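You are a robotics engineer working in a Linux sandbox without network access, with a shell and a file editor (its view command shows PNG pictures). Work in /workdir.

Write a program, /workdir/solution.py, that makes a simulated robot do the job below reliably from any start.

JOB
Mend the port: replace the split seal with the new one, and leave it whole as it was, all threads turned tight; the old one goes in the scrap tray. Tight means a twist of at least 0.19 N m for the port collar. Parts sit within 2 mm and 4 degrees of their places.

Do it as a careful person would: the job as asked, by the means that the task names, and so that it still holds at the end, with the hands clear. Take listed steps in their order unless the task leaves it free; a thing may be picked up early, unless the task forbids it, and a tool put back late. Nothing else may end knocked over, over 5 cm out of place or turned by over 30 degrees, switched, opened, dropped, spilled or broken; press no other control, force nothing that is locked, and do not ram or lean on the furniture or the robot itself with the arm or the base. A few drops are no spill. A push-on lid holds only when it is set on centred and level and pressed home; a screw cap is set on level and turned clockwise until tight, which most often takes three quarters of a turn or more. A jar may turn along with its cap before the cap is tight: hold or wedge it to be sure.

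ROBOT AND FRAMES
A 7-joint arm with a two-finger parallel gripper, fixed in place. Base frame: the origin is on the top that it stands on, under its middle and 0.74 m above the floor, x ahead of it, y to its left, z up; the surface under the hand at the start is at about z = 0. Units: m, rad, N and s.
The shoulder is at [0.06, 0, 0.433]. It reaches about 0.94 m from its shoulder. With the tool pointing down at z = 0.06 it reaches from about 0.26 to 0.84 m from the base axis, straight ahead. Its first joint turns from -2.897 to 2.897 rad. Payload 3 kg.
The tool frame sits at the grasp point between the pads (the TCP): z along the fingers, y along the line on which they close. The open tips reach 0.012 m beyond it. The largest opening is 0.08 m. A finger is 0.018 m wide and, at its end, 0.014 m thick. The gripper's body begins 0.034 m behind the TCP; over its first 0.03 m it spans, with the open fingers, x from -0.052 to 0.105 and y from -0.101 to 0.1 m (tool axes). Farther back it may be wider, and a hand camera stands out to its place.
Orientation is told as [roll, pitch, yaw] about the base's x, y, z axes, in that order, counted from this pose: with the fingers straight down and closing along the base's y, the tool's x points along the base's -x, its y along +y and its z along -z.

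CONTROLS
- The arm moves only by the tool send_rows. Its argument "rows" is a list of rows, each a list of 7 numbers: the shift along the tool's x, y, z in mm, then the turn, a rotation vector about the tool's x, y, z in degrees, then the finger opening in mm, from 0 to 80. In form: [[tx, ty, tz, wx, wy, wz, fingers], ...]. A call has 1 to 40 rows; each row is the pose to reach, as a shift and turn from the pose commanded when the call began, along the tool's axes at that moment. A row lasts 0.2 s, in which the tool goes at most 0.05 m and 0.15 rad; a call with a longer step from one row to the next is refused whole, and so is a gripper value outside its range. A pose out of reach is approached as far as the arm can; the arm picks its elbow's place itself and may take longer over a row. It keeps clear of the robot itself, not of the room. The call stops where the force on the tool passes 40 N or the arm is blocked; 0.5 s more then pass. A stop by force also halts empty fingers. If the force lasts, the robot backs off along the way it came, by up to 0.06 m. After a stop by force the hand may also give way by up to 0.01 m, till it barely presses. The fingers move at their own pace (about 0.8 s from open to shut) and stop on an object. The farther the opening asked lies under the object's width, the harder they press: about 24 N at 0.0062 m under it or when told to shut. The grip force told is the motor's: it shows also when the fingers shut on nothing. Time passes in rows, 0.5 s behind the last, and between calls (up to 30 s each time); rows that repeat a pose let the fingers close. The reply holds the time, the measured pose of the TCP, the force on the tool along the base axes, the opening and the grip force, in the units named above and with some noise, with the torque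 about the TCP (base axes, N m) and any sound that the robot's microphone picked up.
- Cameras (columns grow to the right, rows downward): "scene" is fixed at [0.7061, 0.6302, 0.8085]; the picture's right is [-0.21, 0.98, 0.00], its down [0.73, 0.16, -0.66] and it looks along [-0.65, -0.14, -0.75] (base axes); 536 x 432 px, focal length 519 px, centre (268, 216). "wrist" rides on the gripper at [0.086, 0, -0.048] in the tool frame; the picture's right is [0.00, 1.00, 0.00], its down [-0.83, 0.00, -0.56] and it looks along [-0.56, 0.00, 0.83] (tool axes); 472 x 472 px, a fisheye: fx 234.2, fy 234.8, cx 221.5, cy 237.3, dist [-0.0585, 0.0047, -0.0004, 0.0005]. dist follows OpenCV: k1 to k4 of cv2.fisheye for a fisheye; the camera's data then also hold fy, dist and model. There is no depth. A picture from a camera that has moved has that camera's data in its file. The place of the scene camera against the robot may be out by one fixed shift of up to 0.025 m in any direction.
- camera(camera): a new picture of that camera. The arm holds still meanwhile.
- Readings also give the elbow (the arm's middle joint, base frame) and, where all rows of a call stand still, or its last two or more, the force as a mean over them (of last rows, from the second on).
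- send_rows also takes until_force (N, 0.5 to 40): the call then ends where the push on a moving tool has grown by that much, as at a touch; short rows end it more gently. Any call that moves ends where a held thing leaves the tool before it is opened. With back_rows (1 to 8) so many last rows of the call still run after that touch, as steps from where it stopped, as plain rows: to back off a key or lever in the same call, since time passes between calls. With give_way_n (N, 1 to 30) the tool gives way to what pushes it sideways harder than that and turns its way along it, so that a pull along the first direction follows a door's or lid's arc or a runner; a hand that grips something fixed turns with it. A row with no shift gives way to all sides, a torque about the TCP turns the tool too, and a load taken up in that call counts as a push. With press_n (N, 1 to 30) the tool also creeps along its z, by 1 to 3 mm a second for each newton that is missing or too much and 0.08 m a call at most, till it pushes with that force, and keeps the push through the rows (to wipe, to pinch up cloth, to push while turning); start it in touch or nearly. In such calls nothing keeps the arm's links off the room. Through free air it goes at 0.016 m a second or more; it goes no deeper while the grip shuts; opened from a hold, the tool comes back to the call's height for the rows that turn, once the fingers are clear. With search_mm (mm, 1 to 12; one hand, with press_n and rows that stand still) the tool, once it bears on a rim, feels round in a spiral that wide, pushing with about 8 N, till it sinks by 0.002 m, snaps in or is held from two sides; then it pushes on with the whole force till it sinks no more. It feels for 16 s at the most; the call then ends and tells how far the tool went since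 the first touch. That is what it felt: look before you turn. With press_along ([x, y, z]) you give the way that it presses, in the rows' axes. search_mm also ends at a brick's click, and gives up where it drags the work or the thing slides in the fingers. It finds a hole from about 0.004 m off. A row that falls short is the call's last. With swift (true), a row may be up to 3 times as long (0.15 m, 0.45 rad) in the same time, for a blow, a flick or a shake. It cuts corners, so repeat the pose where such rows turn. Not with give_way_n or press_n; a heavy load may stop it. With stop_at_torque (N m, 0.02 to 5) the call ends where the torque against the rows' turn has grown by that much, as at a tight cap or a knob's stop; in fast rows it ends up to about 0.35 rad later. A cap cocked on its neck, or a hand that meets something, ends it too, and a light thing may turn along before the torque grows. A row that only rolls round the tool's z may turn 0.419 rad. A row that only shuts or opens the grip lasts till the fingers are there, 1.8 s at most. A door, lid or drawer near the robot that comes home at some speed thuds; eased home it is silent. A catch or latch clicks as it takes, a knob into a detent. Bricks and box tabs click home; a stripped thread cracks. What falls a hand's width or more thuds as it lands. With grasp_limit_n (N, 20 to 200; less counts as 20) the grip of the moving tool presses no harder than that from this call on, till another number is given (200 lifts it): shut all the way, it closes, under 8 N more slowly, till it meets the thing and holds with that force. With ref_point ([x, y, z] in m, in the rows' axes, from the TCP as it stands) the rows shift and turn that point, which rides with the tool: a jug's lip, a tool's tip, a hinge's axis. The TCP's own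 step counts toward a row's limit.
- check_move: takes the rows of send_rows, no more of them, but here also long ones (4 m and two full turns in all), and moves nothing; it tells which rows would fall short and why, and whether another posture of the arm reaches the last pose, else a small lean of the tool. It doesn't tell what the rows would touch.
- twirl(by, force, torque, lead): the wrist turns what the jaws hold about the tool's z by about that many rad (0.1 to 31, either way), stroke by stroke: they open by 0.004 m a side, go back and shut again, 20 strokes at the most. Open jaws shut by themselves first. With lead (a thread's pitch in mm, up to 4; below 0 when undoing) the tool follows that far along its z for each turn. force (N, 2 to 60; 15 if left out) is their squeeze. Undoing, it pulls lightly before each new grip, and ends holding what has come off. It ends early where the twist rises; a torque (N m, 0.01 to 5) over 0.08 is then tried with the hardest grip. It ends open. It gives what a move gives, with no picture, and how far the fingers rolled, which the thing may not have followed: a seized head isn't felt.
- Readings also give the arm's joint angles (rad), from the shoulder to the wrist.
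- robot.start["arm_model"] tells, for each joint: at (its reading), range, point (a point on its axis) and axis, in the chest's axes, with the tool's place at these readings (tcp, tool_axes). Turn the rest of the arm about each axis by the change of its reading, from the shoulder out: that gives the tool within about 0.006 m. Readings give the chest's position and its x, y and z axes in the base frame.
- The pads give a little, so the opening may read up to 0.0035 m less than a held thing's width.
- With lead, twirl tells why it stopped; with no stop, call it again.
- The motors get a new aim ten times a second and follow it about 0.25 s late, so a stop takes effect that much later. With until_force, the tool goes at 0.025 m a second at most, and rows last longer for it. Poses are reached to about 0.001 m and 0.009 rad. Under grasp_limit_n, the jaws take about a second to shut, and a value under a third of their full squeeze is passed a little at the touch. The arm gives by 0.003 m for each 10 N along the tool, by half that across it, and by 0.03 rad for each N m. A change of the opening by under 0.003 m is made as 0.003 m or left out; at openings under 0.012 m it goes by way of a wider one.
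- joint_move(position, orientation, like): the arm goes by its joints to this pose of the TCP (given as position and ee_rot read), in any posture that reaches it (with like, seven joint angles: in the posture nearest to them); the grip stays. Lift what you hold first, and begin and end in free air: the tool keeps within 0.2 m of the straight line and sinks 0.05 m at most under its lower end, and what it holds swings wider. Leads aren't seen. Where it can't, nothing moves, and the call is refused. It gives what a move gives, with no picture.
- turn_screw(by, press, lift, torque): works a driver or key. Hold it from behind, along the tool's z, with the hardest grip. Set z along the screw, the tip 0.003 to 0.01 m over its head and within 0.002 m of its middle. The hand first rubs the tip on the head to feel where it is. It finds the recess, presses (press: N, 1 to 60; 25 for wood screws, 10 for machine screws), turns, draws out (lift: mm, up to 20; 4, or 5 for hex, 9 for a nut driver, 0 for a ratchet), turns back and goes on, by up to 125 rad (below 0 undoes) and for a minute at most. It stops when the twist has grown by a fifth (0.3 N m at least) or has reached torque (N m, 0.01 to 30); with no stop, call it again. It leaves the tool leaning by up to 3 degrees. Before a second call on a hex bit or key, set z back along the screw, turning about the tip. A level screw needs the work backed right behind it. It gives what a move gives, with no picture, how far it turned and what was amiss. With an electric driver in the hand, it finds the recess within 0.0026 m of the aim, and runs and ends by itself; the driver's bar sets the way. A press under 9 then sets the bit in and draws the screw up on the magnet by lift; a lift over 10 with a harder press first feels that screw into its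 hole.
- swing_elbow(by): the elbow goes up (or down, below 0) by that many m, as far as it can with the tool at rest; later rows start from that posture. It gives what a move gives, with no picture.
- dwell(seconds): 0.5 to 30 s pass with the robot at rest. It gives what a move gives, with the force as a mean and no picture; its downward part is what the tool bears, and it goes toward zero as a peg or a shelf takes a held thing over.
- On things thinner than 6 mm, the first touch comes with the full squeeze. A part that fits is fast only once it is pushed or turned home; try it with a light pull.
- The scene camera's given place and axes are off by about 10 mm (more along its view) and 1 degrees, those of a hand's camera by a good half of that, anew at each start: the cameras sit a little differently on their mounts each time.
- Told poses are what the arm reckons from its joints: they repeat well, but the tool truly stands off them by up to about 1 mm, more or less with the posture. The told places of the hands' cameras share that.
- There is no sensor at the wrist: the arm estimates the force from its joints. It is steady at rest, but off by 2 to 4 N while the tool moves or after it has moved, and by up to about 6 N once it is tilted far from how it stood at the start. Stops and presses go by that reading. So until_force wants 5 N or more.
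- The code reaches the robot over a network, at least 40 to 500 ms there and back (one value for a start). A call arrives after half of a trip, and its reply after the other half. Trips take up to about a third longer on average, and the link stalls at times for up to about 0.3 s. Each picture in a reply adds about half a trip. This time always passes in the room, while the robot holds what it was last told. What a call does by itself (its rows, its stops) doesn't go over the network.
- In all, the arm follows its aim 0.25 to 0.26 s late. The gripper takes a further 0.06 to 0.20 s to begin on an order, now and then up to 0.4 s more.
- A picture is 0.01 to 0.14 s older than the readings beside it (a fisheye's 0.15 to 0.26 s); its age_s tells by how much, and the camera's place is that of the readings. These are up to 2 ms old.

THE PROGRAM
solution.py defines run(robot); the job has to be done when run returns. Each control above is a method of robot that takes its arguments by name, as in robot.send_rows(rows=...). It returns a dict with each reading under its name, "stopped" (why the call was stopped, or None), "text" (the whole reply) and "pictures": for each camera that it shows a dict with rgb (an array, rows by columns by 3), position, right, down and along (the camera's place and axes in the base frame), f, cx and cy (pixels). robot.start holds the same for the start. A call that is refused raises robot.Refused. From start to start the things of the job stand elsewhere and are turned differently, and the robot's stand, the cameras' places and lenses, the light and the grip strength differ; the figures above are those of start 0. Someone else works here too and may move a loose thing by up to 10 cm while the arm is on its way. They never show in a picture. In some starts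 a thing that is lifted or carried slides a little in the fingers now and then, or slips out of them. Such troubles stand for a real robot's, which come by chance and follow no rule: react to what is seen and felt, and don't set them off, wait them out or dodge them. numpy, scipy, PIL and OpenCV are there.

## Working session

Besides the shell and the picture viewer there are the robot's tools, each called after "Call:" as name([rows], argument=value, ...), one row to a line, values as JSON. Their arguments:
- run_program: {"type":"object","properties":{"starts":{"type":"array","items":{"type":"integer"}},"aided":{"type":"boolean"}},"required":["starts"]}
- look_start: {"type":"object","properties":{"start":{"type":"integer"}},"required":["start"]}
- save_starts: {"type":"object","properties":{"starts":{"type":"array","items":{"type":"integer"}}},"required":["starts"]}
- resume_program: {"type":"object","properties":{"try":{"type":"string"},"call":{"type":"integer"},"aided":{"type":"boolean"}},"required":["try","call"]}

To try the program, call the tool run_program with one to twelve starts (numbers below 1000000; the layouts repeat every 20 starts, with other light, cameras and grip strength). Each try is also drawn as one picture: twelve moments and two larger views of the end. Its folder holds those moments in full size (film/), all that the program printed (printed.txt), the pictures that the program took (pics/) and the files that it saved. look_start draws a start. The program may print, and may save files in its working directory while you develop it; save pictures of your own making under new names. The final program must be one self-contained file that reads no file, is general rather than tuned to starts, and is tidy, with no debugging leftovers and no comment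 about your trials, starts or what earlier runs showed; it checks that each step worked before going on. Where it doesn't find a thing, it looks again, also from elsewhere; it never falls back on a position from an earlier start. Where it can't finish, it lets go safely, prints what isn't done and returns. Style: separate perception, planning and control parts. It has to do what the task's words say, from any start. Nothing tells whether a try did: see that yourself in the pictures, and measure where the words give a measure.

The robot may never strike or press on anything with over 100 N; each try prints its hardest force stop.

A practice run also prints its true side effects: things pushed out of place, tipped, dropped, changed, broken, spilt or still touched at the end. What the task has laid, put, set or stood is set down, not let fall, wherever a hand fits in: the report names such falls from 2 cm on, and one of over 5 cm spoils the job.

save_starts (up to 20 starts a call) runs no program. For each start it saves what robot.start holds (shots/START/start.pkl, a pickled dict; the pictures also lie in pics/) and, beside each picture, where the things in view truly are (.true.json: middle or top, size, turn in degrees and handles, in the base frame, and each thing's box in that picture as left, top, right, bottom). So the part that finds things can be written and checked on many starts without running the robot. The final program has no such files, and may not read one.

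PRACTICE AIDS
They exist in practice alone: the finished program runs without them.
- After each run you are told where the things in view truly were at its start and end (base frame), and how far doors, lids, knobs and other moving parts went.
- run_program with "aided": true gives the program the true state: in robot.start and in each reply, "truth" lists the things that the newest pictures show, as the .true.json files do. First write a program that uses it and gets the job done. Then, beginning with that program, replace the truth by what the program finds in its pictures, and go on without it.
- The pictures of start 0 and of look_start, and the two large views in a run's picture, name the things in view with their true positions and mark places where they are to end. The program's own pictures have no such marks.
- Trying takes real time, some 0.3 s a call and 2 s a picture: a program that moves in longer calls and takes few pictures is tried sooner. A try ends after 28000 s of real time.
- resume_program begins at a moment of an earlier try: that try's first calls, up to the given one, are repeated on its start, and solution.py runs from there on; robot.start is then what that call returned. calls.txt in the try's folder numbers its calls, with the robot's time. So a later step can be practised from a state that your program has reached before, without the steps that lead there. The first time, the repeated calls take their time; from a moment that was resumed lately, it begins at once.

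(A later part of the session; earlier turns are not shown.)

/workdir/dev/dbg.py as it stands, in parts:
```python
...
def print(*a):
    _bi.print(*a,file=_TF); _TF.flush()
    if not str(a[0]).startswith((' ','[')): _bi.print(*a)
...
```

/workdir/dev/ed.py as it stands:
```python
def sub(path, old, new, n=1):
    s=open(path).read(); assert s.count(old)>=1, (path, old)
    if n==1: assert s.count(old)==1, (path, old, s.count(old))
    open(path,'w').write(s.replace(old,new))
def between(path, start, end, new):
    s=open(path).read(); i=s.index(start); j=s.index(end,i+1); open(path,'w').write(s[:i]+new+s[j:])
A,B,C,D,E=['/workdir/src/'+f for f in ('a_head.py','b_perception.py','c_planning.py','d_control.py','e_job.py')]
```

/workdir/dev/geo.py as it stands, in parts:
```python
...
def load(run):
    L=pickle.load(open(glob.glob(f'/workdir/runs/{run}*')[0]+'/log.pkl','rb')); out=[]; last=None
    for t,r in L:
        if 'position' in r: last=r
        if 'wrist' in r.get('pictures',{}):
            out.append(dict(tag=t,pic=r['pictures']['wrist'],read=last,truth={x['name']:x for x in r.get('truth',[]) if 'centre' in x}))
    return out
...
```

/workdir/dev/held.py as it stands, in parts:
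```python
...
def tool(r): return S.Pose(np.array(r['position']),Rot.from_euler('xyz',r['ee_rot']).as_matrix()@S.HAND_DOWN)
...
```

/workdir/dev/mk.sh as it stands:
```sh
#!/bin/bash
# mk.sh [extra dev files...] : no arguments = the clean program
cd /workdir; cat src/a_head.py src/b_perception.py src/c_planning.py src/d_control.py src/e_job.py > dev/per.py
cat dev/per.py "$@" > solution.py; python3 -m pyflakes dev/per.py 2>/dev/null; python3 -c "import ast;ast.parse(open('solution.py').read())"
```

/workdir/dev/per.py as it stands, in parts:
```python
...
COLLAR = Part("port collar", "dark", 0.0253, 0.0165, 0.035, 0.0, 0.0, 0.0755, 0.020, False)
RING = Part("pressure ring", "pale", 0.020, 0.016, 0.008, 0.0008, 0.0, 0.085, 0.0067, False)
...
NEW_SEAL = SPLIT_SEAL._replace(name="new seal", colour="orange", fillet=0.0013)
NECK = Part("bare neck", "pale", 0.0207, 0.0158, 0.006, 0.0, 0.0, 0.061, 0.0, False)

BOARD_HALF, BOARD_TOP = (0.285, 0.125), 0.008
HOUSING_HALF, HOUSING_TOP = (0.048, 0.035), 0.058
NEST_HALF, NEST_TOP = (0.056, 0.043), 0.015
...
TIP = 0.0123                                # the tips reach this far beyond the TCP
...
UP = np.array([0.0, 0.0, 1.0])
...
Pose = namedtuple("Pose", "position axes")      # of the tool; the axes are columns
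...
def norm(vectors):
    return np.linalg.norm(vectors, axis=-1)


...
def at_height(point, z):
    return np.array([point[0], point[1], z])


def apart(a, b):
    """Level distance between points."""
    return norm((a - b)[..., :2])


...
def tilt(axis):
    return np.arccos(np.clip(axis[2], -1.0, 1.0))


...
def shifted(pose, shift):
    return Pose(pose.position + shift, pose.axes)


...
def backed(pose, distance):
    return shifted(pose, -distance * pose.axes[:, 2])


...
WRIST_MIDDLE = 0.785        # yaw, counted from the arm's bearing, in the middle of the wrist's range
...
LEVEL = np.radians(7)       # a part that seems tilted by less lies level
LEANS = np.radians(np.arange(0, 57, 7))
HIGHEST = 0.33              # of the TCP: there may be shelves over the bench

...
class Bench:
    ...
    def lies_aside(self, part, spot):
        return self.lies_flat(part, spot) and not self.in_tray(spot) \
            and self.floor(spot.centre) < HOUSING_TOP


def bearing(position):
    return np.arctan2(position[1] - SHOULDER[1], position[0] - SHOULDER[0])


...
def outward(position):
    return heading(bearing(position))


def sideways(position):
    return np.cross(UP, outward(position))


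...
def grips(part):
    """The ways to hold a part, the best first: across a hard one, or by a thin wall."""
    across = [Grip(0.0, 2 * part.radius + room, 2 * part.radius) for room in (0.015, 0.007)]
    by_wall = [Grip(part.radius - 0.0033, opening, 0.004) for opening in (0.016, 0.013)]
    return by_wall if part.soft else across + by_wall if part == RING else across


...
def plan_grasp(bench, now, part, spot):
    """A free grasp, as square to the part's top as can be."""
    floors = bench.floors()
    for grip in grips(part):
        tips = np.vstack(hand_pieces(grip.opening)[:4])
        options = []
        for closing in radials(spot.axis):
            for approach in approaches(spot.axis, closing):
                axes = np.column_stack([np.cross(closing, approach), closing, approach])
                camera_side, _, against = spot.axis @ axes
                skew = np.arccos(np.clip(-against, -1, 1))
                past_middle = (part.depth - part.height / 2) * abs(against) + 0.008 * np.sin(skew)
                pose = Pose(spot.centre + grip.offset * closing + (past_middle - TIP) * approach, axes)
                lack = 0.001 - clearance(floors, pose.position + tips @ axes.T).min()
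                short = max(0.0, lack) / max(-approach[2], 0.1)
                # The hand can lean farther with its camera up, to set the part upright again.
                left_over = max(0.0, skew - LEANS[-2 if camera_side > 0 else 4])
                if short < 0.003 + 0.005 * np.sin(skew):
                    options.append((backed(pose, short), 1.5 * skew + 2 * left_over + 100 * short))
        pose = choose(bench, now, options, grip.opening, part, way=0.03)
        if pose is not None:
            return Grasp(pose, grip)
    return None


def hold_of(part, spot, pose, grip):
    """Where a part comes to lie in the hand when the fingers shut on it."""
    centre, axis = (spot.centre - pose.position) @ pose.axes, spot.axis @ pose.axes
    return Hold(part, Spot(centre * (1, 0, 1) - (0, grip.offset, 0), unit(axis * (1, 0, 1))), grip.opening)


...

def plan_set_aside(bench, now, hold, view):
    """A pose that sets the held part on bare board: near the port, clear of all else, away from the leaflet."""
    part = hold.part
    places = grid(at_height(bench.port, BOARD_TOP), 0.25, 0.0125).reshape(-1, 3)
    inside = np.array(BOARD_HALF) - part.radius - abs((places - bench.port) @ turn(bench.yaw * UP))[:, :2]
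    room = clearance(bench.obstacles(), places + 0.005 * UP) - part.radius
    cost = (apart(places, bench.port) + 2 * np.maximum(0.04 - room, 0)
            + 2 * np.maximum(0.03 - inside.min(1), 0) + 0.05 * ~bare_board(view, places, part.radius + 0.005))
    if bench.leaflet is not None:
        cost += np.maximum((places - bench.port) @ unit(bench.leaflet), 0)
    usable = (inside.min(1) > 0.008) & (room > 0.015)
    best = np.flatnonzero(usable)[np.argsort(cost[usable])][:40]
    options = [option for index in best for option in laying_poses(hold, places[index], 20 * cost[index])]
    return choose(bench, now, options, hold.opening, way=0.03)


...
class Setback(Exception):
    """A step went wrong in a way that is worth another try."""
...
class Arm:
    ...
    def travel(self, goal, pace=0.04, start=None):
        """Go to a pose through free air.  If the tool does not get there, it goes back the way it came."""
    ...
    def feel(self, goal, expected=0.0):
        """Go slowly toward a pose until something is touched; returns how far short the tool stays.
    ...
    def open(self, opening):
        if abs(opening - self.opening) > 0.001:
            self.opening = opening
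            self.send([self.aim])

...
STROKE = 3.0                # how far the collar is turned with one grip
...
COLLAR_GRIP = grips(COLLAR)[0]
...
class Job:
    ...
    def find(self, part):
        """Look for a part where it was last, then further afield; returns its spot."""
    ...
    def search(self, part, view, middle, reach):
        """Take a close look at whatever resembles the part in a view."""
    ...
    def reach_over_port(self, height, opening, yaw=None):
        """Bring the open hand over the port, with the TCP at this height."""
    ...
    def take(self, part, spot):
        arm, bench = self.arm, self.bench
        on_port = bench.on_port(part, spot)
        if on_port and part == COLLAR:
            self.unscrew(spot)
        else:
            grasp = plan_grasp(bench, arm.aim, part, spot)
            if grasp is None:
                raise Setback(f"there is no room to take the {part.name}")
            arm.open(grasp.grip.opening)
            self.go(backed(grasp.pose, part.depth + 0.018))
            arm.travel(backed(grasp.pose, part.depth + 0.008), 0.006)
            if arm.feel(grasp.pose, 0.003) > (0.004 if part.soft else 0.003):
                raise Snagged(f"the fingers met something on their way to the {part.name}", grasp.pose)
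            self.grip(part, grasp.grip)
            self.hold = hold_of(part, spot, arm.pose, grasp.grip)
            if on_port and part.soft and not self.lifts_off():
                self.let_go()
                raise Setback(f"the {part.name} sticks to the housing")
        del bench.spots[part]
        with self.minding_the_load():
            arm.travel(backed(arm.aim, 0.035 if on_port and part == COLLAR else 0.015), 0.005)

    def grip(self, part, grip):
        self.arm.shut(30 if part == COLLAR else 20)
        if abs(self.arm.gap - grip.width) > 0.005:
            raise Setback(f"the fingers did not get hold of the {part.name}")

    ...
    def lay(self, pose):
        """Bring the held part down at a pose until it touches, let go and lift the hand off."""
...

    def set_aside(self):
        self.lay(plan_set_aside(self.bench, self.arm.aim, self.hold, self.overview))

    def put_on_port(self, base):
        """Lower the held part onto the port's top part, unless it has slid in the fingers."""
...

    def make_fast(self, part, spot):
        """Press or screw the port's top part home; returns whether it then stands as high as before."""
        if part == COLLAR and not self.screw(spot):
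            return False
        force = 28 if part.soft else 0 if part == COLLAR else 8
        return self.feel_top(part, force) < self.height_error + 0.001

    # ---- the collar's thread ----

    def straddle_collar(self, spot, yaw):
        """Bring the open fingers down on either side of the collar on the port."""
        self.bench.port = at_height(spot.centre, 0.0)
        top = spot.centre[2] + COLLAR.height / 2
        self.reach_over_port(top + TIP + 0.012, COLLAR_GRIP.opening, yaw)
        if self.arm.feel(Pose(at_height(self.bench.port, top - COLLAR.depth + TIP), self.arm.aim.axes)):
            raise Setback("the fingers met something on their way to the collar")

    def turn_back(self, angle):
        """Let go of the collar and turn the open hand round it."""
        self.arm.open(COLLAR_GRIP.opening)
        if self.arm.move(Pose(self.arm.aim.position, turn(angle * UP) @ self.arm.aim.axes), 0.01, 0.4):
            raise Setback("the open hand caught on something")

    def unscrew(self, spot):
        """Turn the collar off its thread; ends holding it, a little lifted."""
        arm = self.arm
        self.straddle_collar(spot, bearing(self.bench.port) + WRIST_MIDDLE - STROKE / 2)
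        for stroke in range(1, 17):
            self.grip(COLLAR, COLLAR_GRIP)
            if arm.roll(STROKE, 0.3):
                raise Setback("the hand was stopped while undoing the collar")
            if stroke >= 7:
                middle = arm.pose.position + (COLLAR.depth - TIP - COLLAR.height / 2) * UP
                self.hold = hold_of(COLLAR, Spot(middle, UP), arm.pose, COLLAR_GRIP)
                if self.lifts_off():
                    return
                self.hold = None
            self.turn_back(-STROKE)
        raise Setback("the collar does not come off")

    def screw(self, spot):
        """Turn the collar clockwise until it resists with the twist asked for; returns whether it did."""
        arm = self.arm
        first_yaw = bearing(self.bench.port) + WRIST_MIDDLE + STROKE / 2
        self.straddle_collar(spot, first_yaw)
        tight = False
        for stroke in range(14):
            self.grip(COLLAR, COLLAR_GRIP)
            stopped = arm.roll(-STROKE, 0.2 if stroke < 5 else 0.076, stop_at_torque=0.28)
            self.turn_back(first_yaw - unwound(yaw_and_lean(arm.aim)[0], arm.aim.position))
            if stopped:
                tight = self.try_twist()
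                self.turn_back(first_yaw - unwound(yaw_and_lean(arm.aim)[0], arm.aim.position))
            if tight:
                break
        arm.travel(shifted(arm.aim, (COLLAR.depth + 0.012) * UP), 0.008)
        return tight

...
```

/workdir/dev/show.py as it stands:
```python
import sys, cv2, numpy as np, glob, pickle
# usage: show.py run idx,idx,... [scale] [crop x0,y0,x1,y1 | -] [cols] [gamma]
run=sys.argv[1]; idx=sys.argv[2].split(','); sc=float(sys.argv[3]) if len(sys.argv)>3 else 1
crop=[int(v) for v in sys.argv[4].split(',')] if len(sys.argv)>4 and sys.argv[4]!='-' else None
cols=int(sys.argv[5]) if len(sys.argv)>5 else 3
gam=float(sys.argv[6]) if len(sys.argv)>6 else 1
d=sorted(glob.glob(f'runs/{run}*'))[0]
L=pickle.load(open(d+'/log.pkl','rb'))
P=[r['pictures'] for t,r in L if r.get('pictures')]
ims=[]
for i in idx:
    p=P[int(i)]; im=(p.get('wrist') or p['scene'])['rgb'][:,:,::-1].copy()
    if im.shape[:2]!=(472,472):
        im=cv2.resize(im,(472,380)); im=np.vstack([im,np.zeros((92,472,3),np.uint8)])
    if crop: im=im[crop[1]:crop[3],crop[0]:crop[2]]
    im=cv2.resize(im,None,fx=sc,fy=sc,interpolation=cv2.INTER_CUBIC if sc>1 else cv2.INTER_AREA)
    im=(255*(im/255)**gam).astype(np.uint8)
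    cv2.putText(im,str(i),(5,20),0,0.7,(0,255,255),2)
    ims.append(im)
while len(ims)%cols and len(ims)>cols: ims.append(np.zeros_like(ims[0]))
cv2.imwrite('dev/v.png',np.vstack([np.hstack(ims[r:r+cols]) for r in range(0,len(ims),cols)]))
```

```bash
cd /workdir; cat > dev/tr.sh <<'E'
#!/bin/bash
# tr.sh RUN from count : short trace
grep -v -e '^ *!' -e fit_part -e ' inspect ' -e came_along -e plan_set_aside /workdir/runs/$1*/trace.txt | sed -E 's/ +/ /g' | cut -c1-130 | tail -n +$2 | head -$3
E
chmod +x dev/tr.sh; for s in 35 36 47; do echo == $s; dev/tr.sh 034_start$s 1 1000 | grep -n -A14 'DROP new seal' | tail -32 | grep -v -e ' feel ' -e plan_grasp; done
```

```text
== 35
66: DROP new seal from [480.9 172.9 120.8]
67- [c386 p46] put_on_port bare neck -> EXC Slipped('provoked new seal') 
68-[c386 p46] fit new seal -> EXC Slipped('provoked new seal') | T [437. 181. 24.] t44
69- note provoked new seal
70-[c387 p46] get_free -> True 
71- [c399 p49] search new seal -> [436.8 181.7 24.5] t43.5 | T [437. 181. 24.] t44
72- [c399 p49] find new seal -> [436.8 181.7 24.5] t43.5 | T [437. 181. 24.] t44
75- [c406 p49] take new seal -> None | T [436. 179. 36.] t29
77- [c422 p51] lay -> None 
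78-[c422 p51] fit new seal -> 0 | T [621. 190. 12.] t0
79- [c431 p53] find new seal -> [620.4 190.8 12. ] t0.0 | T [621. 190. 12.] t0
--
104: DROP new seal from [620.1 208.7 43.6]
105- [c530 p65] lay -> EXC Slipped('provoked new seal') 
106-[c530 p65] fit new seal -> EXC Slipped('provoked new seal') | T [624. 193. 12.] t0
107- note provoked new seal
108-[c531 p65] get_free -> True 
109- [c540 p67] find new seal -> [624.2 193.9 12. ] t0.0 | T [624. 193. 12.] t0
112- [c547 p67] take new seal -> None | T [627. 193. 27.] t0
114- [c560 p69] lay -> None 
115-[c560 p69] fit new seal -> 0 | T [622. 191. 12.] t0
116- [c569 p71] find new seal -> [622. 192. 12.] t0.0 | T [622. 191. 12.] t0
== 36
77: DROP new seal from [ 298.5 -495.2 120.9]
78- [c317 p47] put_on_port bare neck -> EXC Slipped('provoked new seal') 
79-[c317 p47] fit new seal -> EXC Slipped('provoked new seal') | T [ 391. -511. 12.] t0
80- note provoked new seal
81-[c318 p47] get_free -> True 
82- [c332 p50] search new seal -> [ 391.5 -509.3 12. ] t0.0 | T [ 391. -511. 12.] t0
83- [c332 p50] find new seal -> [ 391.5 -509.3 12. ] t0.0 | T [ 391. -511. 12.] t0
86- [c340 p50] take new seal -> None | T [ 393. -510. 28.] t1
88- [c353 p52] lay -> None 
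89-[c353 p52] fit new seal -> 0 | T [ 316. -406. 12.] t0
90- [c362 p54] find new seal -> [ 316.9 -404.9 12. ] t0.0 | T [ 316. -406. 12.] t0
--
101: DROP new seal from [ 305.3 -393.3 43.4]
102- [c403 p58] lay -> EXC Slipped('provoked new seal') 
103-[c403 p58] fit new seal -> EXC Slipped('provoked new seal') | T [ 316. -406. 12.] t0
104- note provoked new seal
105-[c404 p58] get_free -> True 
106- [c413 p60] find new seal -> [ 316.8 -404.9 12. ] t0.0 | T [ 316. -406. 12.] t0
109- [c420 p60] take new seal -> None | T [ 318. -404. 27.] t1
111- [c433 p62] lay -> None 
112-[c433 p62] fit new seal -> 0 | T [ 316. -406. 12.] t0
113- [c442 p64] find new seal -> [ 316.6 -404.8 12. ] t0.0 | T [ 316. -406. 12.] t0
== 47
89: DROP new seal from [625.6 274.3 43.4]
90- [c369 p52] lay -> EXC Slipped('provoked new seal') 
91-[c369 p52] fit new seal -> EXC Slipped('provoked new seal') | T [622. 290. 12.] t0
92- note provoked new seal
93-[c370 p52] get_free -> True 
94- [c379 p54] find new seal -> [621.5 290.1 12. ] t0.0 | T [622. 290. 12.] t0
97- [c386 p54] take new seal -> None | T [623. 290. 27.] t0
98: DROP new seal from [628.7 274.7 43.1]
99- [c389 p54] lay -> EXC Slipped('provoked new seal') 
100-[c389 p54] fit new seal -> EXC Slipped('provoked new seal') | T [624. 290. 12.] t0
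101- note provoked new seal
102-[c390 p54] get_free -> True 
103- [c399 p56] find new seal -> [623.3 290.1 12. ] t0.0 | T [624. 290. 12.] t0
106- [c406 p56] take new seal -> None | T [625. 292. 27.] t0
108- [c419 p58] lay -> None 
109-[c419 p58] fit new seal -> 0 | T [621. 290. 12.] t0
110- [c428 p60] find new seal -> [619.8 290. 12. ] t0.0 | T [621. 290. 12.] t0
```

```bash
cd /workdir && for s in 35 36 47; do grep -h 'plan_grasp new' runs/034_start$s/trace.txt | tail -1; done; for s in 32 33 34 37 38 40 42; do grep -h 'plan_grasp' runs/034_start$s/trace.txt | grep -o ' l[0-9]* ' | tr -d '\n'; echo; done; echo == 39;  dev/tr.sh 034_start39 1 1000 | grep -v -e ' feel ' | awk '/DROP|slipped|no room|Trying/ || /find port window/' | head -20; echo == 45; dev/tr.sh 034_start45 1 1000 | grep -A12 DROP | head -20
```

```text
    [c1731 p231] plan_grasp new seal -> [627.  207.9  22.3] y-0.26 l7 o16 | T [621. 191.  12.] t0
    [c1662 p232] plan_grasp new seal -> [ 306.4 -392.    22.3] y0.79 l7 o16 | T [ 317. -406.   12.] t0
    [c1720 p229] plan_grasp new seal -> [625.3 274.5  22.3] y-2.88 l7 o16 | T [620. 290.  12.] t180
 l0  l0  l0  l0  l0  l0  l0  l0  l0  l0  l0 
 l35  l42  l51  l56  l8  l21  l44  l56  l16  l0  l0  l0  l0  l0  l0  l0  l0  l0  l1  l0  l0  l0  l0  l0 
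 l14  l0  l0  l0  l0  l0  l0  l0  l0  l0  l0  l0 
 l42  l42  l38  l0  l21  l0  l0  l0  l0  l0  l0  l7  l0  l0  l0  l0 
 l0  l0  l0  l0  l7  l7  l0  l23  l14  l7  l0  l0  l0  l0 
 l0  l0  l0  l1  l0  l10  l0  l0  l0  l0  l0  l0  l0  l0  l0  l0  l0  l0  l0  l0  l0  l0  l0  l0  l0  l0  l0  l0  l0  l0  l1  l0  l0  l0  l7  l0  l0  l0  l0 
 l0  l0  l0  l0  l0  l0  l13  l12  l0  l0  l0  l0  l0  l14  l0  l0  l0 
== 39
 DROP pressure ring from [520.1 165.2 113.8]
 [c184 p23] take pressure ring -> EXC Setback('there is no room to take the pressure ring') | T [507. 177. 12.] t0
[c184 p23] lay_aside pressure ring -> EXC Setback('there is no room to take the pressure ring') | T [507. 177. 12.] t0
Trying again: there is no room to take the pressure ring.
 [c201 p27] find port window -> [419.7 240.3 76.5] t0.0 | T [420. 240. 77.] t0
 DROP port window from [582.5 165.4 44.4]
 [c219 p29] find port window -> [582.7 164.3 15.5] t0.0 | T [582. 164. 15.] t0
 [c251 p35] lay -> EXC Slipped('the part slipped out of the fingers') 
[c251 p35] scrap -> EXC Slipped('the part slipped out of the fingers') 
Trying again: the part slipped out of the fingers.
 [c271 p38] take split seal -> EXC Slipped('the part slipped out of the fingers') | T [375. 132. 16.] t0
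[c271 p38] scrap -> EXC Slipped('the part slipped out of the fingers') 
Trying again: the part slipped out of the fingers.
 DROP new seal from [302.5 281.1 79.7]
 [c413 p64] find port window -> [582.5 164.2 15.5] t0.0 | T [582. 164. 15.] t0
 DROP port window from [440.6 236.4 127.6]
 [c448 p69] find port window -> [501.5 224.2 15.5] t0.0 | T [501. 224. 15.] t180
 [c448 p69] take port window -> EXC Setback('there is no room to take the port window') | T [501. 224. 15.] t180
[c448 p69] fit port window -> EXC Setback('there is no room to take the port window') | T [501. 224. 15.] t180
Trying again: there is no room to take the port window.
== 45
 DROP split seal from [560.9 268. 120. ]
 [c217 p31] find_tray -> EXC Slipped('provoked split seal') 
[c217 p31] scrap -> EXC Slipped('provoked split seal') 
 note provoked split seal
[c218 p31] get_free -> True 
 [c239 p36] search split seal -> None | T [513. 288. 56.] t0
 [c257 p39] search split seal -> None | T [513. 288. 56.] t0
 [c276 p42] search split seal -> None | T [513. 288. 56.] t0
 [c320 p46] search split seal -> None | T [513. 288. 56.] t0
 [c364 p50] search split seal -> None | T [513. 288. 56.] t0
 [c378 p53] search split seal -> None | T [513. 288. 56.] t0
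 [c392 p56] search split seal -> None | T [513. 288. 56.] t0
 [c402 p58] search split seal -> None | T [513. 288. 56.] t0
```

```bash
cd /workdir && python3 dev/show.py 034_start45 31,32,33,34,35,36 0.8 - 3 0.8; grep -v '!' runs/034_start45/trace.txt | sed -n '/DROP/,$p' | sed -E 's/ +/ /g' | cut -c1-120 | sed -n 6,22p
```

```text
 [c222 p32] fit_part split seal -> [570.1 289.3 16. ] t6.7 e0.77 c0.00 | T [513. 288. 56.] t0
 [c222 p32] inspect split seal -> None | T [513. 288. 56.] t0
 [c222 p32] fit_part split seal -> [512.7 287.6 55.7] t0.4 e0.76 c1.00 | T [513. 288. 56.] t0
 [c222 p32] fit_part split seal -> [631.3 227.5 4.7] t73.7 e0.50 c0.12 | T [513. 288. 56.] t0
 [c222 p32] fit_part split seal -> [475.6 289. 62.7] t51.8 e0.37 c0.21 | T [513. 288. 56.] t0
 [c222 p32] fit_part split seal -> [630.1 256.3 8.7] t73.3 e0.69 c0.04 | T [513. 288. 56.] t0
 [c226 p33] fit_part split seal -> [513.2 287.5 56.7] t14.8 e0.71 c1.00 | T [513. 288. 56.] t0
 [c231 p34] fit_part split seal -> [513.4 287.6 56.7] t0.6 e0.70 c1.00 | T [513. 288. 56.] t0
 [c231 p34] inspect split seal -> None | T [513. 288. 56.] t0
 [c235 p35] fit_part split seal -> [490.2 288.2 55.9] t82.6 e0.34 c0.33 | T [513. 288. 56.] t0
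 [c235 p35] inspect split seal -> None | T [513. 288. 56.] t0
 [c239 p36] fit_part split seal -> [627.3 242.5 -8.6] t91.1 e0.64 c0.00 | T [513. 288. 56.] t0
 [c239 p36] inspect split seal -> None | T [513. 288. 56.] t0
 [c239 p36] search split seal -> None | T [513. 288. 56.] t0
 [c244 p37] fit_part split seal -> [511.3 288. 52.6] t0.7 e0.68 c0.83 | T [513. 288. 56.] t0
 [c244 p37] fit_part split seal -> [481.2 289.5 76.9] t45.2 e0.49 c0.04 | T [513. 288. 56.] t0
 [c249 p38] fit_part split seal -> [513.1 287.4 56.1] t9.1 e0.71 c1.00 | T [513. 288. 56.] t0
```

View /workdir/dev/v.png

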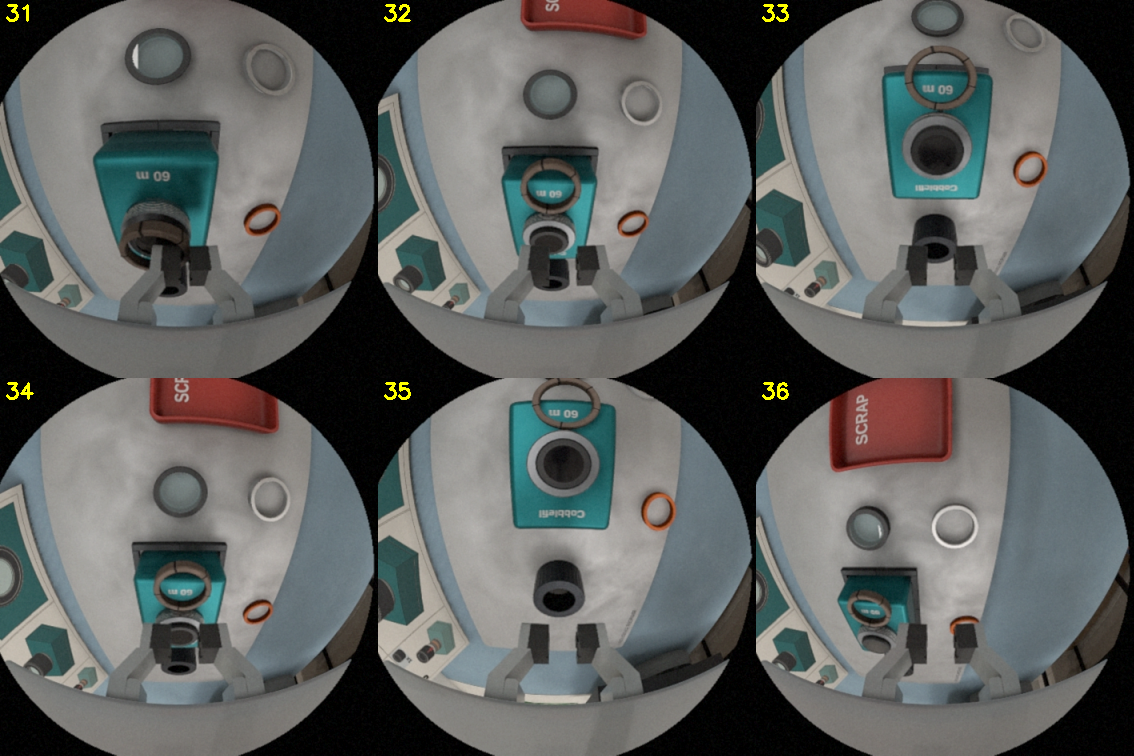

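```bash
cd /workdir && cat > dev/offs.py <<'E'
# offs.py GLOB : offsets of seal/window/ring from the housing's axis during the build
import sys,glob,pickle,numpy as np
for d in sorted(glob.glob('runs/'+sys.argv[1])):
    L=pickle.load(open(d+'/log.pkl','rb')); rows={}
    for tag,r in L:
        T={t['name']:np.array(t['centre']) for t in r.get('truth',[]) if 'centre' in t}
        if not tag.startswith('fit:') or 'teal dive housing' not in T: continue
        h=T['teal dive housing']; stage=tag.split('/')[0][4:]+('*' if 'make_fast' in tag else '')
        for n in ('new seal','port window','silver pressure ring','port collar'):
            if n in T and np.linalg.norm((T[n]-h)[:2])<.004 and abs(T[n][2]-{'n':.068,'s':.085}.get(n[0],.076))<.002:
                rows.setdefault(n,{})[stage]=tuple(np.round((T[n]-h)[:2]*1e3).astype(int).tolist())
    print(d[5:],' | '.join(n.split()[-1]+':'+' '.join('%s%d,%d'%(s.split()[-1][0].upper()+s[-1]*(s[-1]=='*'),*v) for s,v in st.items()) for n,st in rows.items()))
E
python3 dev/offs.py '029_*'; python3 dev/offs.py '034_*'
```

```text
029_start10 seal:S*-1,1 W-1,1 W*-1,1 R-1,1 R*-1,1 C-1,0 C*0,1 | window:W-1,1 W*-1,1 R-1,1 R*-1,1 C0,0 C*0,1 | ring:R0,1 R*0,1 C1,0 C*0,2 | collar:C*0,0
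029_start12 seal:S*0,0 W0,0 W*0,0 R0,0 R*0,0 C0,0 C*1,0 | window:W0,0 W*0,0 R0,0 R*0,0 C0,0 C*1,1 | ring:R1,0 R*1,0 C1,0 C*1,1 | collar:C*0,0
029_start13 seal:S*1,0 W1,0 W*1,0 R1,0 R*1,0 C0,1 C*0,0 | window:W1,0 W*1,0 R1,0 R*1,0 C1,1 C*0,-1 | ring:R2,0 R*2,0 C0,1 C*1,-1 | collar:C*0,0
029_start14 seal:S*1,0 W1,0 W*1,0 R1,0 R*1,0 C1,0 C*0,0 | window:W1,1 W*1,1 R1,1 R*1,1 C1,1 C*0,0 | ring:R1,1 R*1,2 C1,1 C*1,0 | collar:C*0,0
029_start15 seal:S*0,0 W0,0 W*0,0 R0,0 R*0,0 C0,1 C*1,0 | window:W1,-1 W*1,-1 R1,0 R*1,0 C1,1 C*1,0 | ring:R1,0 R*1,0 C1,1 C*2,1 | collar:C*0,0
029_start16 seal:S*0,-1 W0,-1 W*0,-1 R0,-1 R*0,-1 | window:W0,-1 W*0,-1 R0,-1 R*0,-1 | ring:R-1,-2 R*-1,-2
029_start17 seal:S*0,1 W0,0 W*0,0 R0,0 R*0,0 C0,0 C*0,0 | window:W0,1 W*0,1 R0,1 R*0,1 C1,0 C*0,-1 | ring:R1,0 R*1,1 C1,0 C*0,-1 | collar:C*0,0
029_start18 seal:S*0,1 W0,1 W*0,1 R0,1 R*0,1 C0,0 C*0,1 | window:W0,1 W*0,1 R0,1 R*0,1 C1,1 C*0,1 | ring:R0,1 R*0,2 C1,1 C*0,1 | collar:C*0,0
029_start19 seal:S*0,0 W0,0 W*0,0 R0,0 R*0,0 C0,0 C*0,0 | window:W0,0 W*0,0 R0,0 R*0,0 C0,0 C*0,-1 | ring:R0,-1 R*1,0 C0,0 C*1,-1 | collar:C*0,0
029_start2 seal:S*1,0 W1,0 W*1,0 R1,0 R*1,0 C0,-1 C*0,-1 | window:W1,-1 W*1,-1 R1,-1 R*1,-1 C1,-1 C*0,-1 | ring:R1,-1 R*2,-1 C1,-2 C*0,-2 | collar:C*0,0
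029_start4 seal:S*0,0 W0,0 W*0,0 R0,0 R*0,0 C0,1 C*1,0 | window:W1,0 W*1,0 R1,0 R*1,0 C1,1 C*1,1 | ring:R1,0 R*1,0 C0,2 C*1,2 | collar:C*0,0
029_start9 seal:S*0,-1 W0,0 W*0,0 R0,0 R*0,0 C0,0 C*0,0 | window:W0,0 W*0,0 R0,0 R*0,0 C0,0 C*1,0 | ring:R0,0 R*0,-1 C-1,0 C*0,0 | collar:C*0,0
034_start32 seal:S*1,0 W1,0 W*1,0 R1,0 R*1,0 C0,0 C*1,0 | window:W1,0 W*1,0 R1,0 R*1,0 C1,0 C*1,0 | ring:R1,0 R*2,0 C1,0 C*2,0 | collar:C*0,0
034_start33 seal:S*0,0 W0,0 W*0,0 R0,0 R*0,0 C0,1 C*0,0 | window:W0,1 W*0,1 R0,1 R*0,1 C0,1 C*0,0 | ring:R1,1 R*1,1 C0,1 C*0,0 | collar:C*0,0
034_start34 seal:S*1,0 W1,0 W*1,0 R1,0 R*1,0 C1,0 C*1,0 | window:W1,0 W*1,0 R1,0 R*1,0 C1,-1 C*2,0 | ring:R1,0 R*1,0 C1,0 C*2,0 | collar:C*0,0
034_start35 
034_start36 
034_start37 seal:S*0,1 W1,1 W*1,1 R1,1 R*0,1 C0,1 C*0,0 | window:W0,1 W*0,1 R0,1 R*-1,1 C0,1 C*0,1 | ring:R0,0 R*-1,1 C1,1 C*0,1 | collar:C*0,0
034_start38 seal:S*0,0 W0,0 W*0,0 R0,0 R*0,0 C1,0 C*1,0 | window:W1,0 W*1,0 R1,0 R*1,0 C1,0 C*1,0 | ring:R1,0 R*1,0 C1,0 C*2,1 | collar:C*0,0
034_start39 seal:S*0,0 W0,0
034_start40 seal:S*1,0 W1,0 W*1,0 R1,0 R*1,0 C0,0 C*0,1 | window:W1,1 W*1,1 R1,1 R*1,1 C0,0 C*0,0 | ring:R1,1 R*1,2 C0,0 C*0,1 | collar:C*0,0
034_start42 seal:R0,-1 R*0,-1 C1,0 C*1,-1 | window:R0,0 R*0,0 C1,-1 C*0,-1 | ring:R1,0 R*1,-1 C1,-1 C*1,-1 | collar:C*0,0
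034_start45 
034_start47 
```

```bash
cd /workdir && cat > dev/bias.py <<'E'
import sys,glob,pickle,re,numpy as np
sys.path.insert(0,'dev'); import per as S, held
np.set_printoptions(precision=1,suppress=True,linewidth=200,sign=' ',floatmode='fixed')
A={}
for d in sorted(glob.glob('runs/'+sys.argv[1])):
    L=pickle.load(open(d+'/log.pkl','rb')); tr=open(d+'/trace.txt').read().split('\n')
    for i,l in enumerate(tr):
        m=re.search(r'\[c(\d+) p\d+\] put_on_port .* -> None',l)
        if not m: continue
        c=int(m.group(1)); j=max(k for k in range(i) if 'tops_the_port' in tr[k])
        port=np.array([float(v) for v in re.search(r'-> \[([^\]]*)\]',tr[j-1]).group(1).split()])/1e3
        idx=[k for k in range(c-14,c+1) if L[k][0].endswith(('put_on_port:'+x for x in [''])) ] if 0 else [k for k in range(c-20,c+1) if 'put_on_port' in L[k][0]]
        name=L[c][0].split('/')[0][4:]
        fe=[k for k in idx if L[k][0].endswith('feel')]; hover=[k for k in idx if k<fe[0] and 'position' in L[k][1]][-1]
        R=np.array([S.outward(port),S.sideways(port)]); part=[p for p in (S.NEW_SEAL,S.WINDOW,S.RING,S.COLLAR) if p.name==name][0]
        out=[]
        for k in (hover,fe[-1],fe[-1]+1):
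            T=held.tool(L[k][1]); ctr=T.position+T.axes@np.array([0,-S.grips(part)[0].offset,0.007]); out.append(R@(ctr-port)*1e3)
        # press
        pk=[k for k in range(c,min(c+60,len(L))) if 'feel_top:'+name in L[k][0] and 'position' in L[k][1]]
        if pk:
            low=min(pk,key=lambda k:L[k][1]['position'][2]); f=[k for k in pk if L[k][0].endswith('feel')][0]
            out+= [R@(np.array(L[k][1]['position'])-port)*1e3 for k in (f-1,f,low,low+1)]
            A.setdefault(name,[]).append(np.array(out))
for n,v in A.items():
    v=np.array(v); print(n,len(v),'hover,touch,opened | above,touch,press,up\n mean',*v.mean(0),'\n std ',*v.std(0))
E
python3 dev/bias.py '034_*'
```

```text
new seal 9 hover,touch,opened | above,touch,press,up
 mean [ 0.0 -0.1] [-0.0 -0.0] [-0.0 -0.0] [ 0.1 -0.0] [ 0.2  0.1] [ 0.5 -0.0] [-0.4  0.2] 
 std  [ 0.3  0.4] [ 0.4  0.3] [ 0.4  0.3] [ 0.4  0.4] [ 0.2  0.3] [ 0.3  0.3] [ 0.4  0.2]
port window 7 hover,touch,opened | above,touch,press,up
 mean [-0.1 -0.3] [ 0.0 -0.0] [ 0.0 -0.0] [-0.1 -0.2] [ 0.0 -0.0] [ 0.0 -0.0] [ 0.1 -0.0] 
 std  [ 0.5  0.5] [ 0.3  0.3] [ 0.3  0.3] [ 0.3  0.4] [ 0.2  0.4] [ 0.2  0.4] [ 0.1  0.4]
pressure ring 7 hover,touch,opened | above,touch,press,up
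 mean [-0.0 -0.0] [ 0.4 -0.1] [ 0.4 -0.1] [ 0.2 -0.3] [ 0.2 -0.1] [ 0.3 -0.1] [ 0.3 -0.1] 
 std  [ 0.4  0.2] [ 0.4  0.3] [ 0.4  0.3] [ 0.4  0.4] [ 0.4  0.4] [ 0.3  0.4] [ 0.5  0.3]
```

```bash
cd /workdir && cat > dev/bias2.py <<'E'
import sys,glob,pickle,re,numpy as np
sys.path.insert(0,'dev'); import per as S, held
np.set_printoptions(precision=2,suppress=True,linewidth=200,sign=' ',floatmode='fixed')
A={}; NM={'pressure ring':'silver pressure ring'}; BASE={'new seal':'teal dive housing','port window':'new seal','pressure ring':'port window','port collar':'teal dive housing'}
for g in sys.argv[1:]:
  for d in sorted(glob.glob('runs/'+g)):
    L=pickle.load(open(d+'/log.pkl','rb')); last=None; K={}; pend=None
    for tag,r in L:
        if 'position' in r: last=r
        T={t['name']:np.array(t['centre']) for t in r.get('truth',[]) if 'centre' in t}; K.update(T)
        if not T or not tag.startswith('fit:'): continue
        name=tag.split('/')[0][4:]; n=NM.get(name,name); h=K['teal dive housing']; R=np.array([S.outward(h),S.sideways(h)])
        if re.search(r'put_on_port(:[^/]*)?$',tag) and n in T:
            tool=held.tool(last); pend=(name,R@(T[n]-K[BASE[name]])*1e3,(tool.axes.T@(T[n]-K[BASE[name]]))[:2]*1e3,R@tool.axes[:,0],tool)
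        elif pend and pend[0]==name and 'find' in tag and n in T and S.apart(T[n],h)<.004:
            A.setdefault(name,[]).append([pend[1],pend[2],pend[3],R@(T[n]-K[BASE[name]])*1e3,(pend[4].axes.T@(T[n]-K[BASE[name]]))[:2]*1e3,R@(T[n]-h)*1e3]); pend=None
for n,v in A.items():
    v=np.array(v); print(n,len(v),'hover(out,side) hover(tool xy) camdir | placed(out,side) placed(tool) vs housing\n mean',*v.mean(0),'\n std ',*v.std(0))
E
python3 dev/bias2.py '029_*' '031_*' '034_*'
```

```text
new seal 31 hover(out,side) hover(tool xy) camdir | placed(out,side) placed(tool) vs housing
 mean [ 0.24 -0.25] [ 0.10 -0.01] [ 0.03 -0.08] [ 0.24 -0.25] [ 0.10 -0.01] [ 0.24 -0.25] 
 std  [ 0.54  0.72] [ 0.69  0.67] [ 0.71  0.70] [ 0.54  0.72] [ 0.69  0.67] [ 0.54  0.72]
port window 22 hover(out,side) hover(tool xy) camdir | placed(out,side) placed(tool) vs housing
 mean [ 0.21 -0.03] [ 0.07 -0.28] [-0.02 -0.59] [ 0.21 -0.03] [ 0.07 -0.28] [ 0.64 -0.18] 
 std  [ 0.36  0.61] [ 0.50  0.47] [ 0.67  0.45] [ 0.36  0.61] [ 0.50  0.47] [ 0.48  0.61]
pressure ring 22 hover(out,side) hover(tool xy) camdir | placed(out,side) placed(tool) vs housing
 mean [ 0.17 -0.31] [ 0.25 -0.16] [-0.13 -0.65] [ 0.17 -0.31] [ 0.25 -0.16] [ 0.84 -0.40] 
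 std  [ 0.54  0.42] [ 0.45  0.55] [ 0.57  0.49] [ 0.54  0.42] [ 0.45  0.55] [ 0.54  0.55]
port collar 20 hover(out,side) hover(tool xy) camdir | placed(out,side) placed(tool) vs housing
 mean [ 0.00  0.00] [-0.07 -0.01] [ 0.01 -0.44] [ 0.00  0.00] [-0.07 -0.01] [ 0.00  0.00] 
 std  [ 0.00  0.00] [ 0.19  0.12] [ 0.69  0.57] [ 0.00  0.00] [ 0.19  0.12] [ 0.00  0.00]
```

```bash
cd /workdir && PYTHONPATH=dev python3 - <<'E'
from ed import *
sub(A,'HOUSING_HALF, HOUSING_TOP = (0.048, 0.035), 0.058','HOUSING_HALF, HOUSING_TOP = (0.048, 0.035), 0.052')
sub(A,'0.0207, 0.0158, 0.006, 0.0, 0.0, 0.061, 0.0, False)','0.0207, 0.0158, 0.012, 0.0, 0.0, 0.058, 0.0, False)')
sub(C,'''                if short < 0.003 + 0.005 * np.sin(skew):
                    options.append((backed(pose, short), 1.5 * skew + 2 * left_over + 100 * short))
''','''                cost = 1.5 * skew + 2 * left_over + 100 * short + 3 * (tilt(spot.axis) < LEVEL / 2 < skew)
                if short < 0.003 + 0.005 * np.sin(skew):
                    options.append((backed(pose, short), cost))
''')
sub(C,'def plan_set_aside(bench, now, hold, view):','def plan_set_aside(bench, now, hold, view, shun=None):')
sub(C,'''    """A pose that sets the held part on bare board: near the port, clear of all else, away from the leaflet."""''',
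'''    """A pose that sets the held part on bare board.

    The place is near the port, clear of all else, and away from the leaflet and the point to `shun`.
    """''')
sub(C,'''    usable = (inside.min(1) > 0.008) & (room > 0.015)
''','''    if shun is not None:
        cost += apart(places, shun) < ELBOW_ROOM
    usable = (inside.min(1) > 0.008) & (room > 0.015)
''')
sub(C,'HIGHEST = 0.33 ','HAND_ROOM = 0.135           # things nearer than this to a part can be in the hand\'s way\nHIGHEST = 0.33 ')
sub(C,'ELBOW_ROOM','HAND_ROOM')
sub(C,'def hold_of(','''def movable_neighbour(bench, now, part):
    """The nearest other part that lies in the hand's way to this one and can be taken, or None."""
    gaps = {other: apart(spot.centre, bench.spots[part].centre) for other, spot in bench.spots.items()
            if other != part and bench.lies_aside(other, spot)}
    return next((other for other in sorted(gaps, key=gaps.get)
                 if gaps[other] < HAND_ROOM and plan_grasp(bench, now, other, bench.spots[other])), None)


def hold_of(''')
sub(E,'''            if grasp is None:
                raise Setback(f"there is no room to take the {part.name}")
''','''            if grasp is None:
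                self.make_room(part)
                raise Setback(f"there was no room to take the {part.name}")
''')
sub(E,'''    def grip(self, part, grip):''','''    def make_room(self, part):
        neighbour = movable_neighbour(self.bench, self.arm.aim, part)
        if neighbour is not None:
            self.take(neighbour, self.find(neighbour))
            self.set_aside(self.bench.spots[part].centre)

    def grip(self, part, grip):''')
sub(E,'''    def set_aside(self):
        self.lay(plan_set_aside(self.bench, self.arm.aim, self.hold, self.overview))''','''    def set_aside(self, shun=None):
        self.lay(plan_set_aside(self.bench, self.arm.aim, self.hold, self.overview, shun))''')
sub(E,'''        if part == COLLAR and not self.screw(spot):
            return False
''','''        if part == COLLAR and not self.screw(spot):
            return False
        if part == RING:
            self.line_up(spot)
''')
between(E,'''    # ---- the collar's thread ----''','''    def turn_back(self, angle):''','''    # ---- work round the port ----

    def straddle(self, part, spot, depth, yaw):
        """Bring the open fingers down by `depth` on either side of the port's top part."""
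        self.bench.port = at_height(spot.centre, 0.0)
        top = spot.centre[2] + part.height / 2
        self.reach_over_port(top + TIP + 0.012, COLLAR_GRIP.opening, yaw)
        if self.arm.feel(Pose(at_height(self.bench.port, top - depth + TIP), self.arm.aim.axes)):
            raise Setback(f"the fingers met something beside the {part.name}")

    def line_up(self, spot):
        """Shut the fingers round ring, window and seal from two sides, so that they centre on the neck."""
        depth = RING.seat + RING.height / 2 - NEW_SEAL.seat + 0.002
        self.straddle(RING, spot, depth, bearing(spot.centre) + WRIST_MIDDLE - np.pi / 4)
        for angle in (np.pi / 2, 0.0):
            self.grip(RING, grips(RING)[0])
            self.turn_back(angle)
        self.arm.travel(shifted(self.arm.aim, (depth + 0.012) * UP), 0.008)

''')
sub(E,'"""Let go of the collar and turn the open hand round it."""','"""Let go of the port and turn the open hand round it."""')
sub(E,'self.straddle_collar(spot, bearing(self.bench.port) + WRIST_MIDDLE - STROKE / 2)','self.straddle(COLLAR, spot, COLLAR.depth, bearing(spot.centre) + WRIST_MIDDLE - STROKE / 2)')
sub(E,'self.straddle_collar(spot, first_yaw)','self.straddle(COLLAR, spot, COLLAR.depth, first_yaw)')
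E
dev/mk.sh dev/dbg.py dev/drop.py; dev/tr.sh 034_start33 1 1000 | grep -e 'DROP' -e 'find port collar' -e 'plan_grasp port collar' -e 'take port collar' -e ' lay -> ' | sed -n 1,44p | sed 's/port collar//' | cut -c1-110
```

```text
 [c78 p15] find  -> [419.7 239.7 75.5] t0.0 | T [420. 240. 76.] t0
 [c115 p17] take  -> None | T [420. 239. 121.] t0
 DROP  from [355.6 244.8 146.6]
 [c119 p17] lay -> EXC Slipped('provoked ') 
 [c129 p19] find  -> [337.9 271.5 19.9] t171.7 | T [339. 270. 26.] t180
 [c129 p19] plan_grasp  -> [335.6 273.5 24.2] y2.41 l35 o66 | T [339. 270. 26.] t180
 [c136 p19] take  -> None | T [332. 276. 38.] t180
 DROP  from [329.2 279.3 83.2]
 [c138 p19] lay -> EXC Slipped('provoked ') 
 [c148 p21] find  -> [332.2 276.1 25.3] t179.6 | T [333. 276. 26.] t180
 [c148 p21] plan_grasp  -> [329.1 277.5 29. ] y2.73 l42 o66 | T [333. 276. 26.] t180
 [c155 p21] take  -> None | T [324. 280. 36.] t179
 [c164 p21] lay -> None 
 [c330 p53] find  -> [431.5 216.3 87.6] t89.2 | T [520. 253. 33.] t90
 [c330 p53] plan_grasp  -> [432.4 212.4 90.9] y1.45 l51 o66 | T [520. 253. 33.] t90
 [c337 p53] take  -> EXC Setback('the fingers did not get hold of the port collar') | T [520. 253. 33.] t90
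 [c358 p57] find  -> [517.3 251.8 35.4] t97.7 | T [520. 253. 33.] t90
 [c358 p57] plan_grasp  -> [521. 253.8 38.3] y0.49 l56 o66 | T [520. 253. 33.] t90
 [c366 p57] take  -> None | T [531. 259. 41.] t90
 [c375 p57] lay -> None 
 [c386 p59] find  -> [310.1 236.7 19. ] t8.5 | T [309. 238. 26.] t180
 [c386 p59] plan_grasp  -> [308.7 236.6 28.7] y-0.47 l8 o66 | T [309. 238. 26.] t180
 [c393 p59] take  -> None | T [305. 238. 41.] t176
 [c401 p59] lay -> None 
 [c411 p61] find  -> [291.5 241.5 25.4] t179.3 | T [292. 241. 26.] t180
 [c411 p61] plan_grasp  -> [289.2 242.5 32.1] y-0.40 l21 o66 | T [292. 241. 26.] t180
 [c418 p61] take  -> None | T [287. 244. 40.] t180
 [c427 p61] lay -> None 
 [c492 p74] find  -> [454.7 237.6 86.1] t88.5 | T [527. 253. 34.] t90
 [c492 p74] plan_grasp  -> [457.9 238.5 89.5] y3.04 l44 o66 | T [527. 253. 34.] t90
 [c499 p74] take  -> EXC Setback('the fingers did not get hold of the port collar') | T [527. 253. 34.] t90
 [c510 p76] find  -> [447.5 236.1 81.1] t82.5 | T [527. 253. 34.] t90
 [c510 p76] plan_grasp  -> [452.9 236.2 84.8] y0.00 l56 o66 | T [527. 253. 34.] t90
 [c520 p76] take  -> EXC Setback('the fingers did not get hold of the port collar') | T [527. 253. 34.] t90
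 [c541 p80] find  -> [527.2 253.5 33. ] t93.0 | T [527. 253. 34.] t90
 [c541 p80] plan_grasp  -> [527.3 252.3 36.9] y0.52 l16 o66 | T [527. 253. 34.] t90
 [c549 p80] take  -> None | T [527. 249. 47.] t90
 [c558 p80] lay -> None 
 [c567 p82] find  -> [521.9 268.3 25.5] t0.0 | T [522. 268. 26.] t0
 [c590 p84] lay -> None 
 DROP port window from [507.2 164.8 44. ]
 [c615 p88] lay -> EXC Slipped('provoked port window') 
 [c659 p97] lay -> None 
 DROP new seal from [311.6 167.8 121. ]
```

```bash
cd /workdir && python3 dev/show.py 034_start33 18,19,22,23,58,59,62,63 0.62 - 4 0.8; grep -v '!' runs/034_start33/trace.txt | sed -E 's/ +/ /g; s/port collar//' | grep -E '\[c[0-9]+ p(22|23|24|25|62|63|64|65)\]' | cut -c1-100 | head -24; grep -A3 'p21\] take' runs/034_start33/trace.txt | cut -c1-100
```

```text
 [c170 p22] fit_part  -> [518.8 252.2 33.7] t86.4 e0.82 c1.00 | T [520. 253. 33.] t90
 [c175 p23] fit_part  -> [523.1 248.8 20.5] t85.8 e0.25 c0.76 | T [520. 253. 33.] t90
 [c175 p23] inspect  -> None | T [520. 253. 33.] t90
 [c175 p23] fit_part  -> [523.1 252. 13.8] t75.5 e0.51 c1.00 | T [520. 253. 33.] t90
 [c175 p23] fit_part  -> [441.9 233.7 60. ] t43.3 e0.31 c0.67 | T [520. 253. 33.] t90
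 [c175 p23] fit_part  -> [530.4 244.3 7.1] t83.1 e0.49 c1.00 | T [520. 253. 33.] t90
 [c175 p23] fit_part  -> [421.4 104.8 17.1] t53.1 e0.47 c1.00 | T [520. 253. 33.] t90
 [c180 p24] fit_part  -> [522.6 248.8 8.4] t80.9 e0.68 c1.00 | T [520. 253. 33.] t90
 [c185 p25] fit_part  -> [520.6 253.2 12. ] t64.8 e0.17 c0.90 | T [520. 253. 33.] t90
 [c185 p25] inspect  -> None | T [520. 253. 33.] t90
 [c432 p62] fit_part  -> [523.9 252. 35.5] t81.7 e0.64 c0.67 | T [527. 253. 34.] t90
 [c436 p63] fit_part  -> [524.9 252.8 38. ] t87.3 e0.28 c0.75 | T [527. 253. 34.] t90
 [c436 p63] inspect  -> None | T [527. 253. 34.] t90
 [c436 p63] fit_part  -> [531.6 246.1 11.5] t89.2 e0.59 c1.00 | T [527. 253. 34.] t90
 [c436 p63] fit_part  -> [532.7 244.8 11.2] t84.8 e0.56 c1.00 | T [527. 253. 34.] t90
 [c436 p63] fit_part  -> [502.6 249.1 39.5] t73.4 e0.42 c0.90 | T [527. 253. 34.] t90
 [c436 p63] fit_part  -> [540.5 233.7 17.6] t88.9 e0.26 c1.00 | T [527. 253. 34.] t90
 [c440 p64] fit_part  -> [527.5 246.5 11.1] t95.3 e0.57 c1.00 | T [527. 253. 34.] t90
 [c444 p65] fit_part  -> [525.9 254.4 22.6] t62.9 e0.29 c0.78 | T [527. 253. 34.] t90
 [c444 p65] inspect  -> None | T [527. 253. 34.] t90
  [c155 p21] take port collar -> None | T [324. 280.  36.] t179
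  [c155 p21] plan_set_aside  -> [522.8 241.5  40.7] y-2.62 l35 
    [c161 p21] feel  -> 0.0098 
  [c164 p21] lay  -> None 
```

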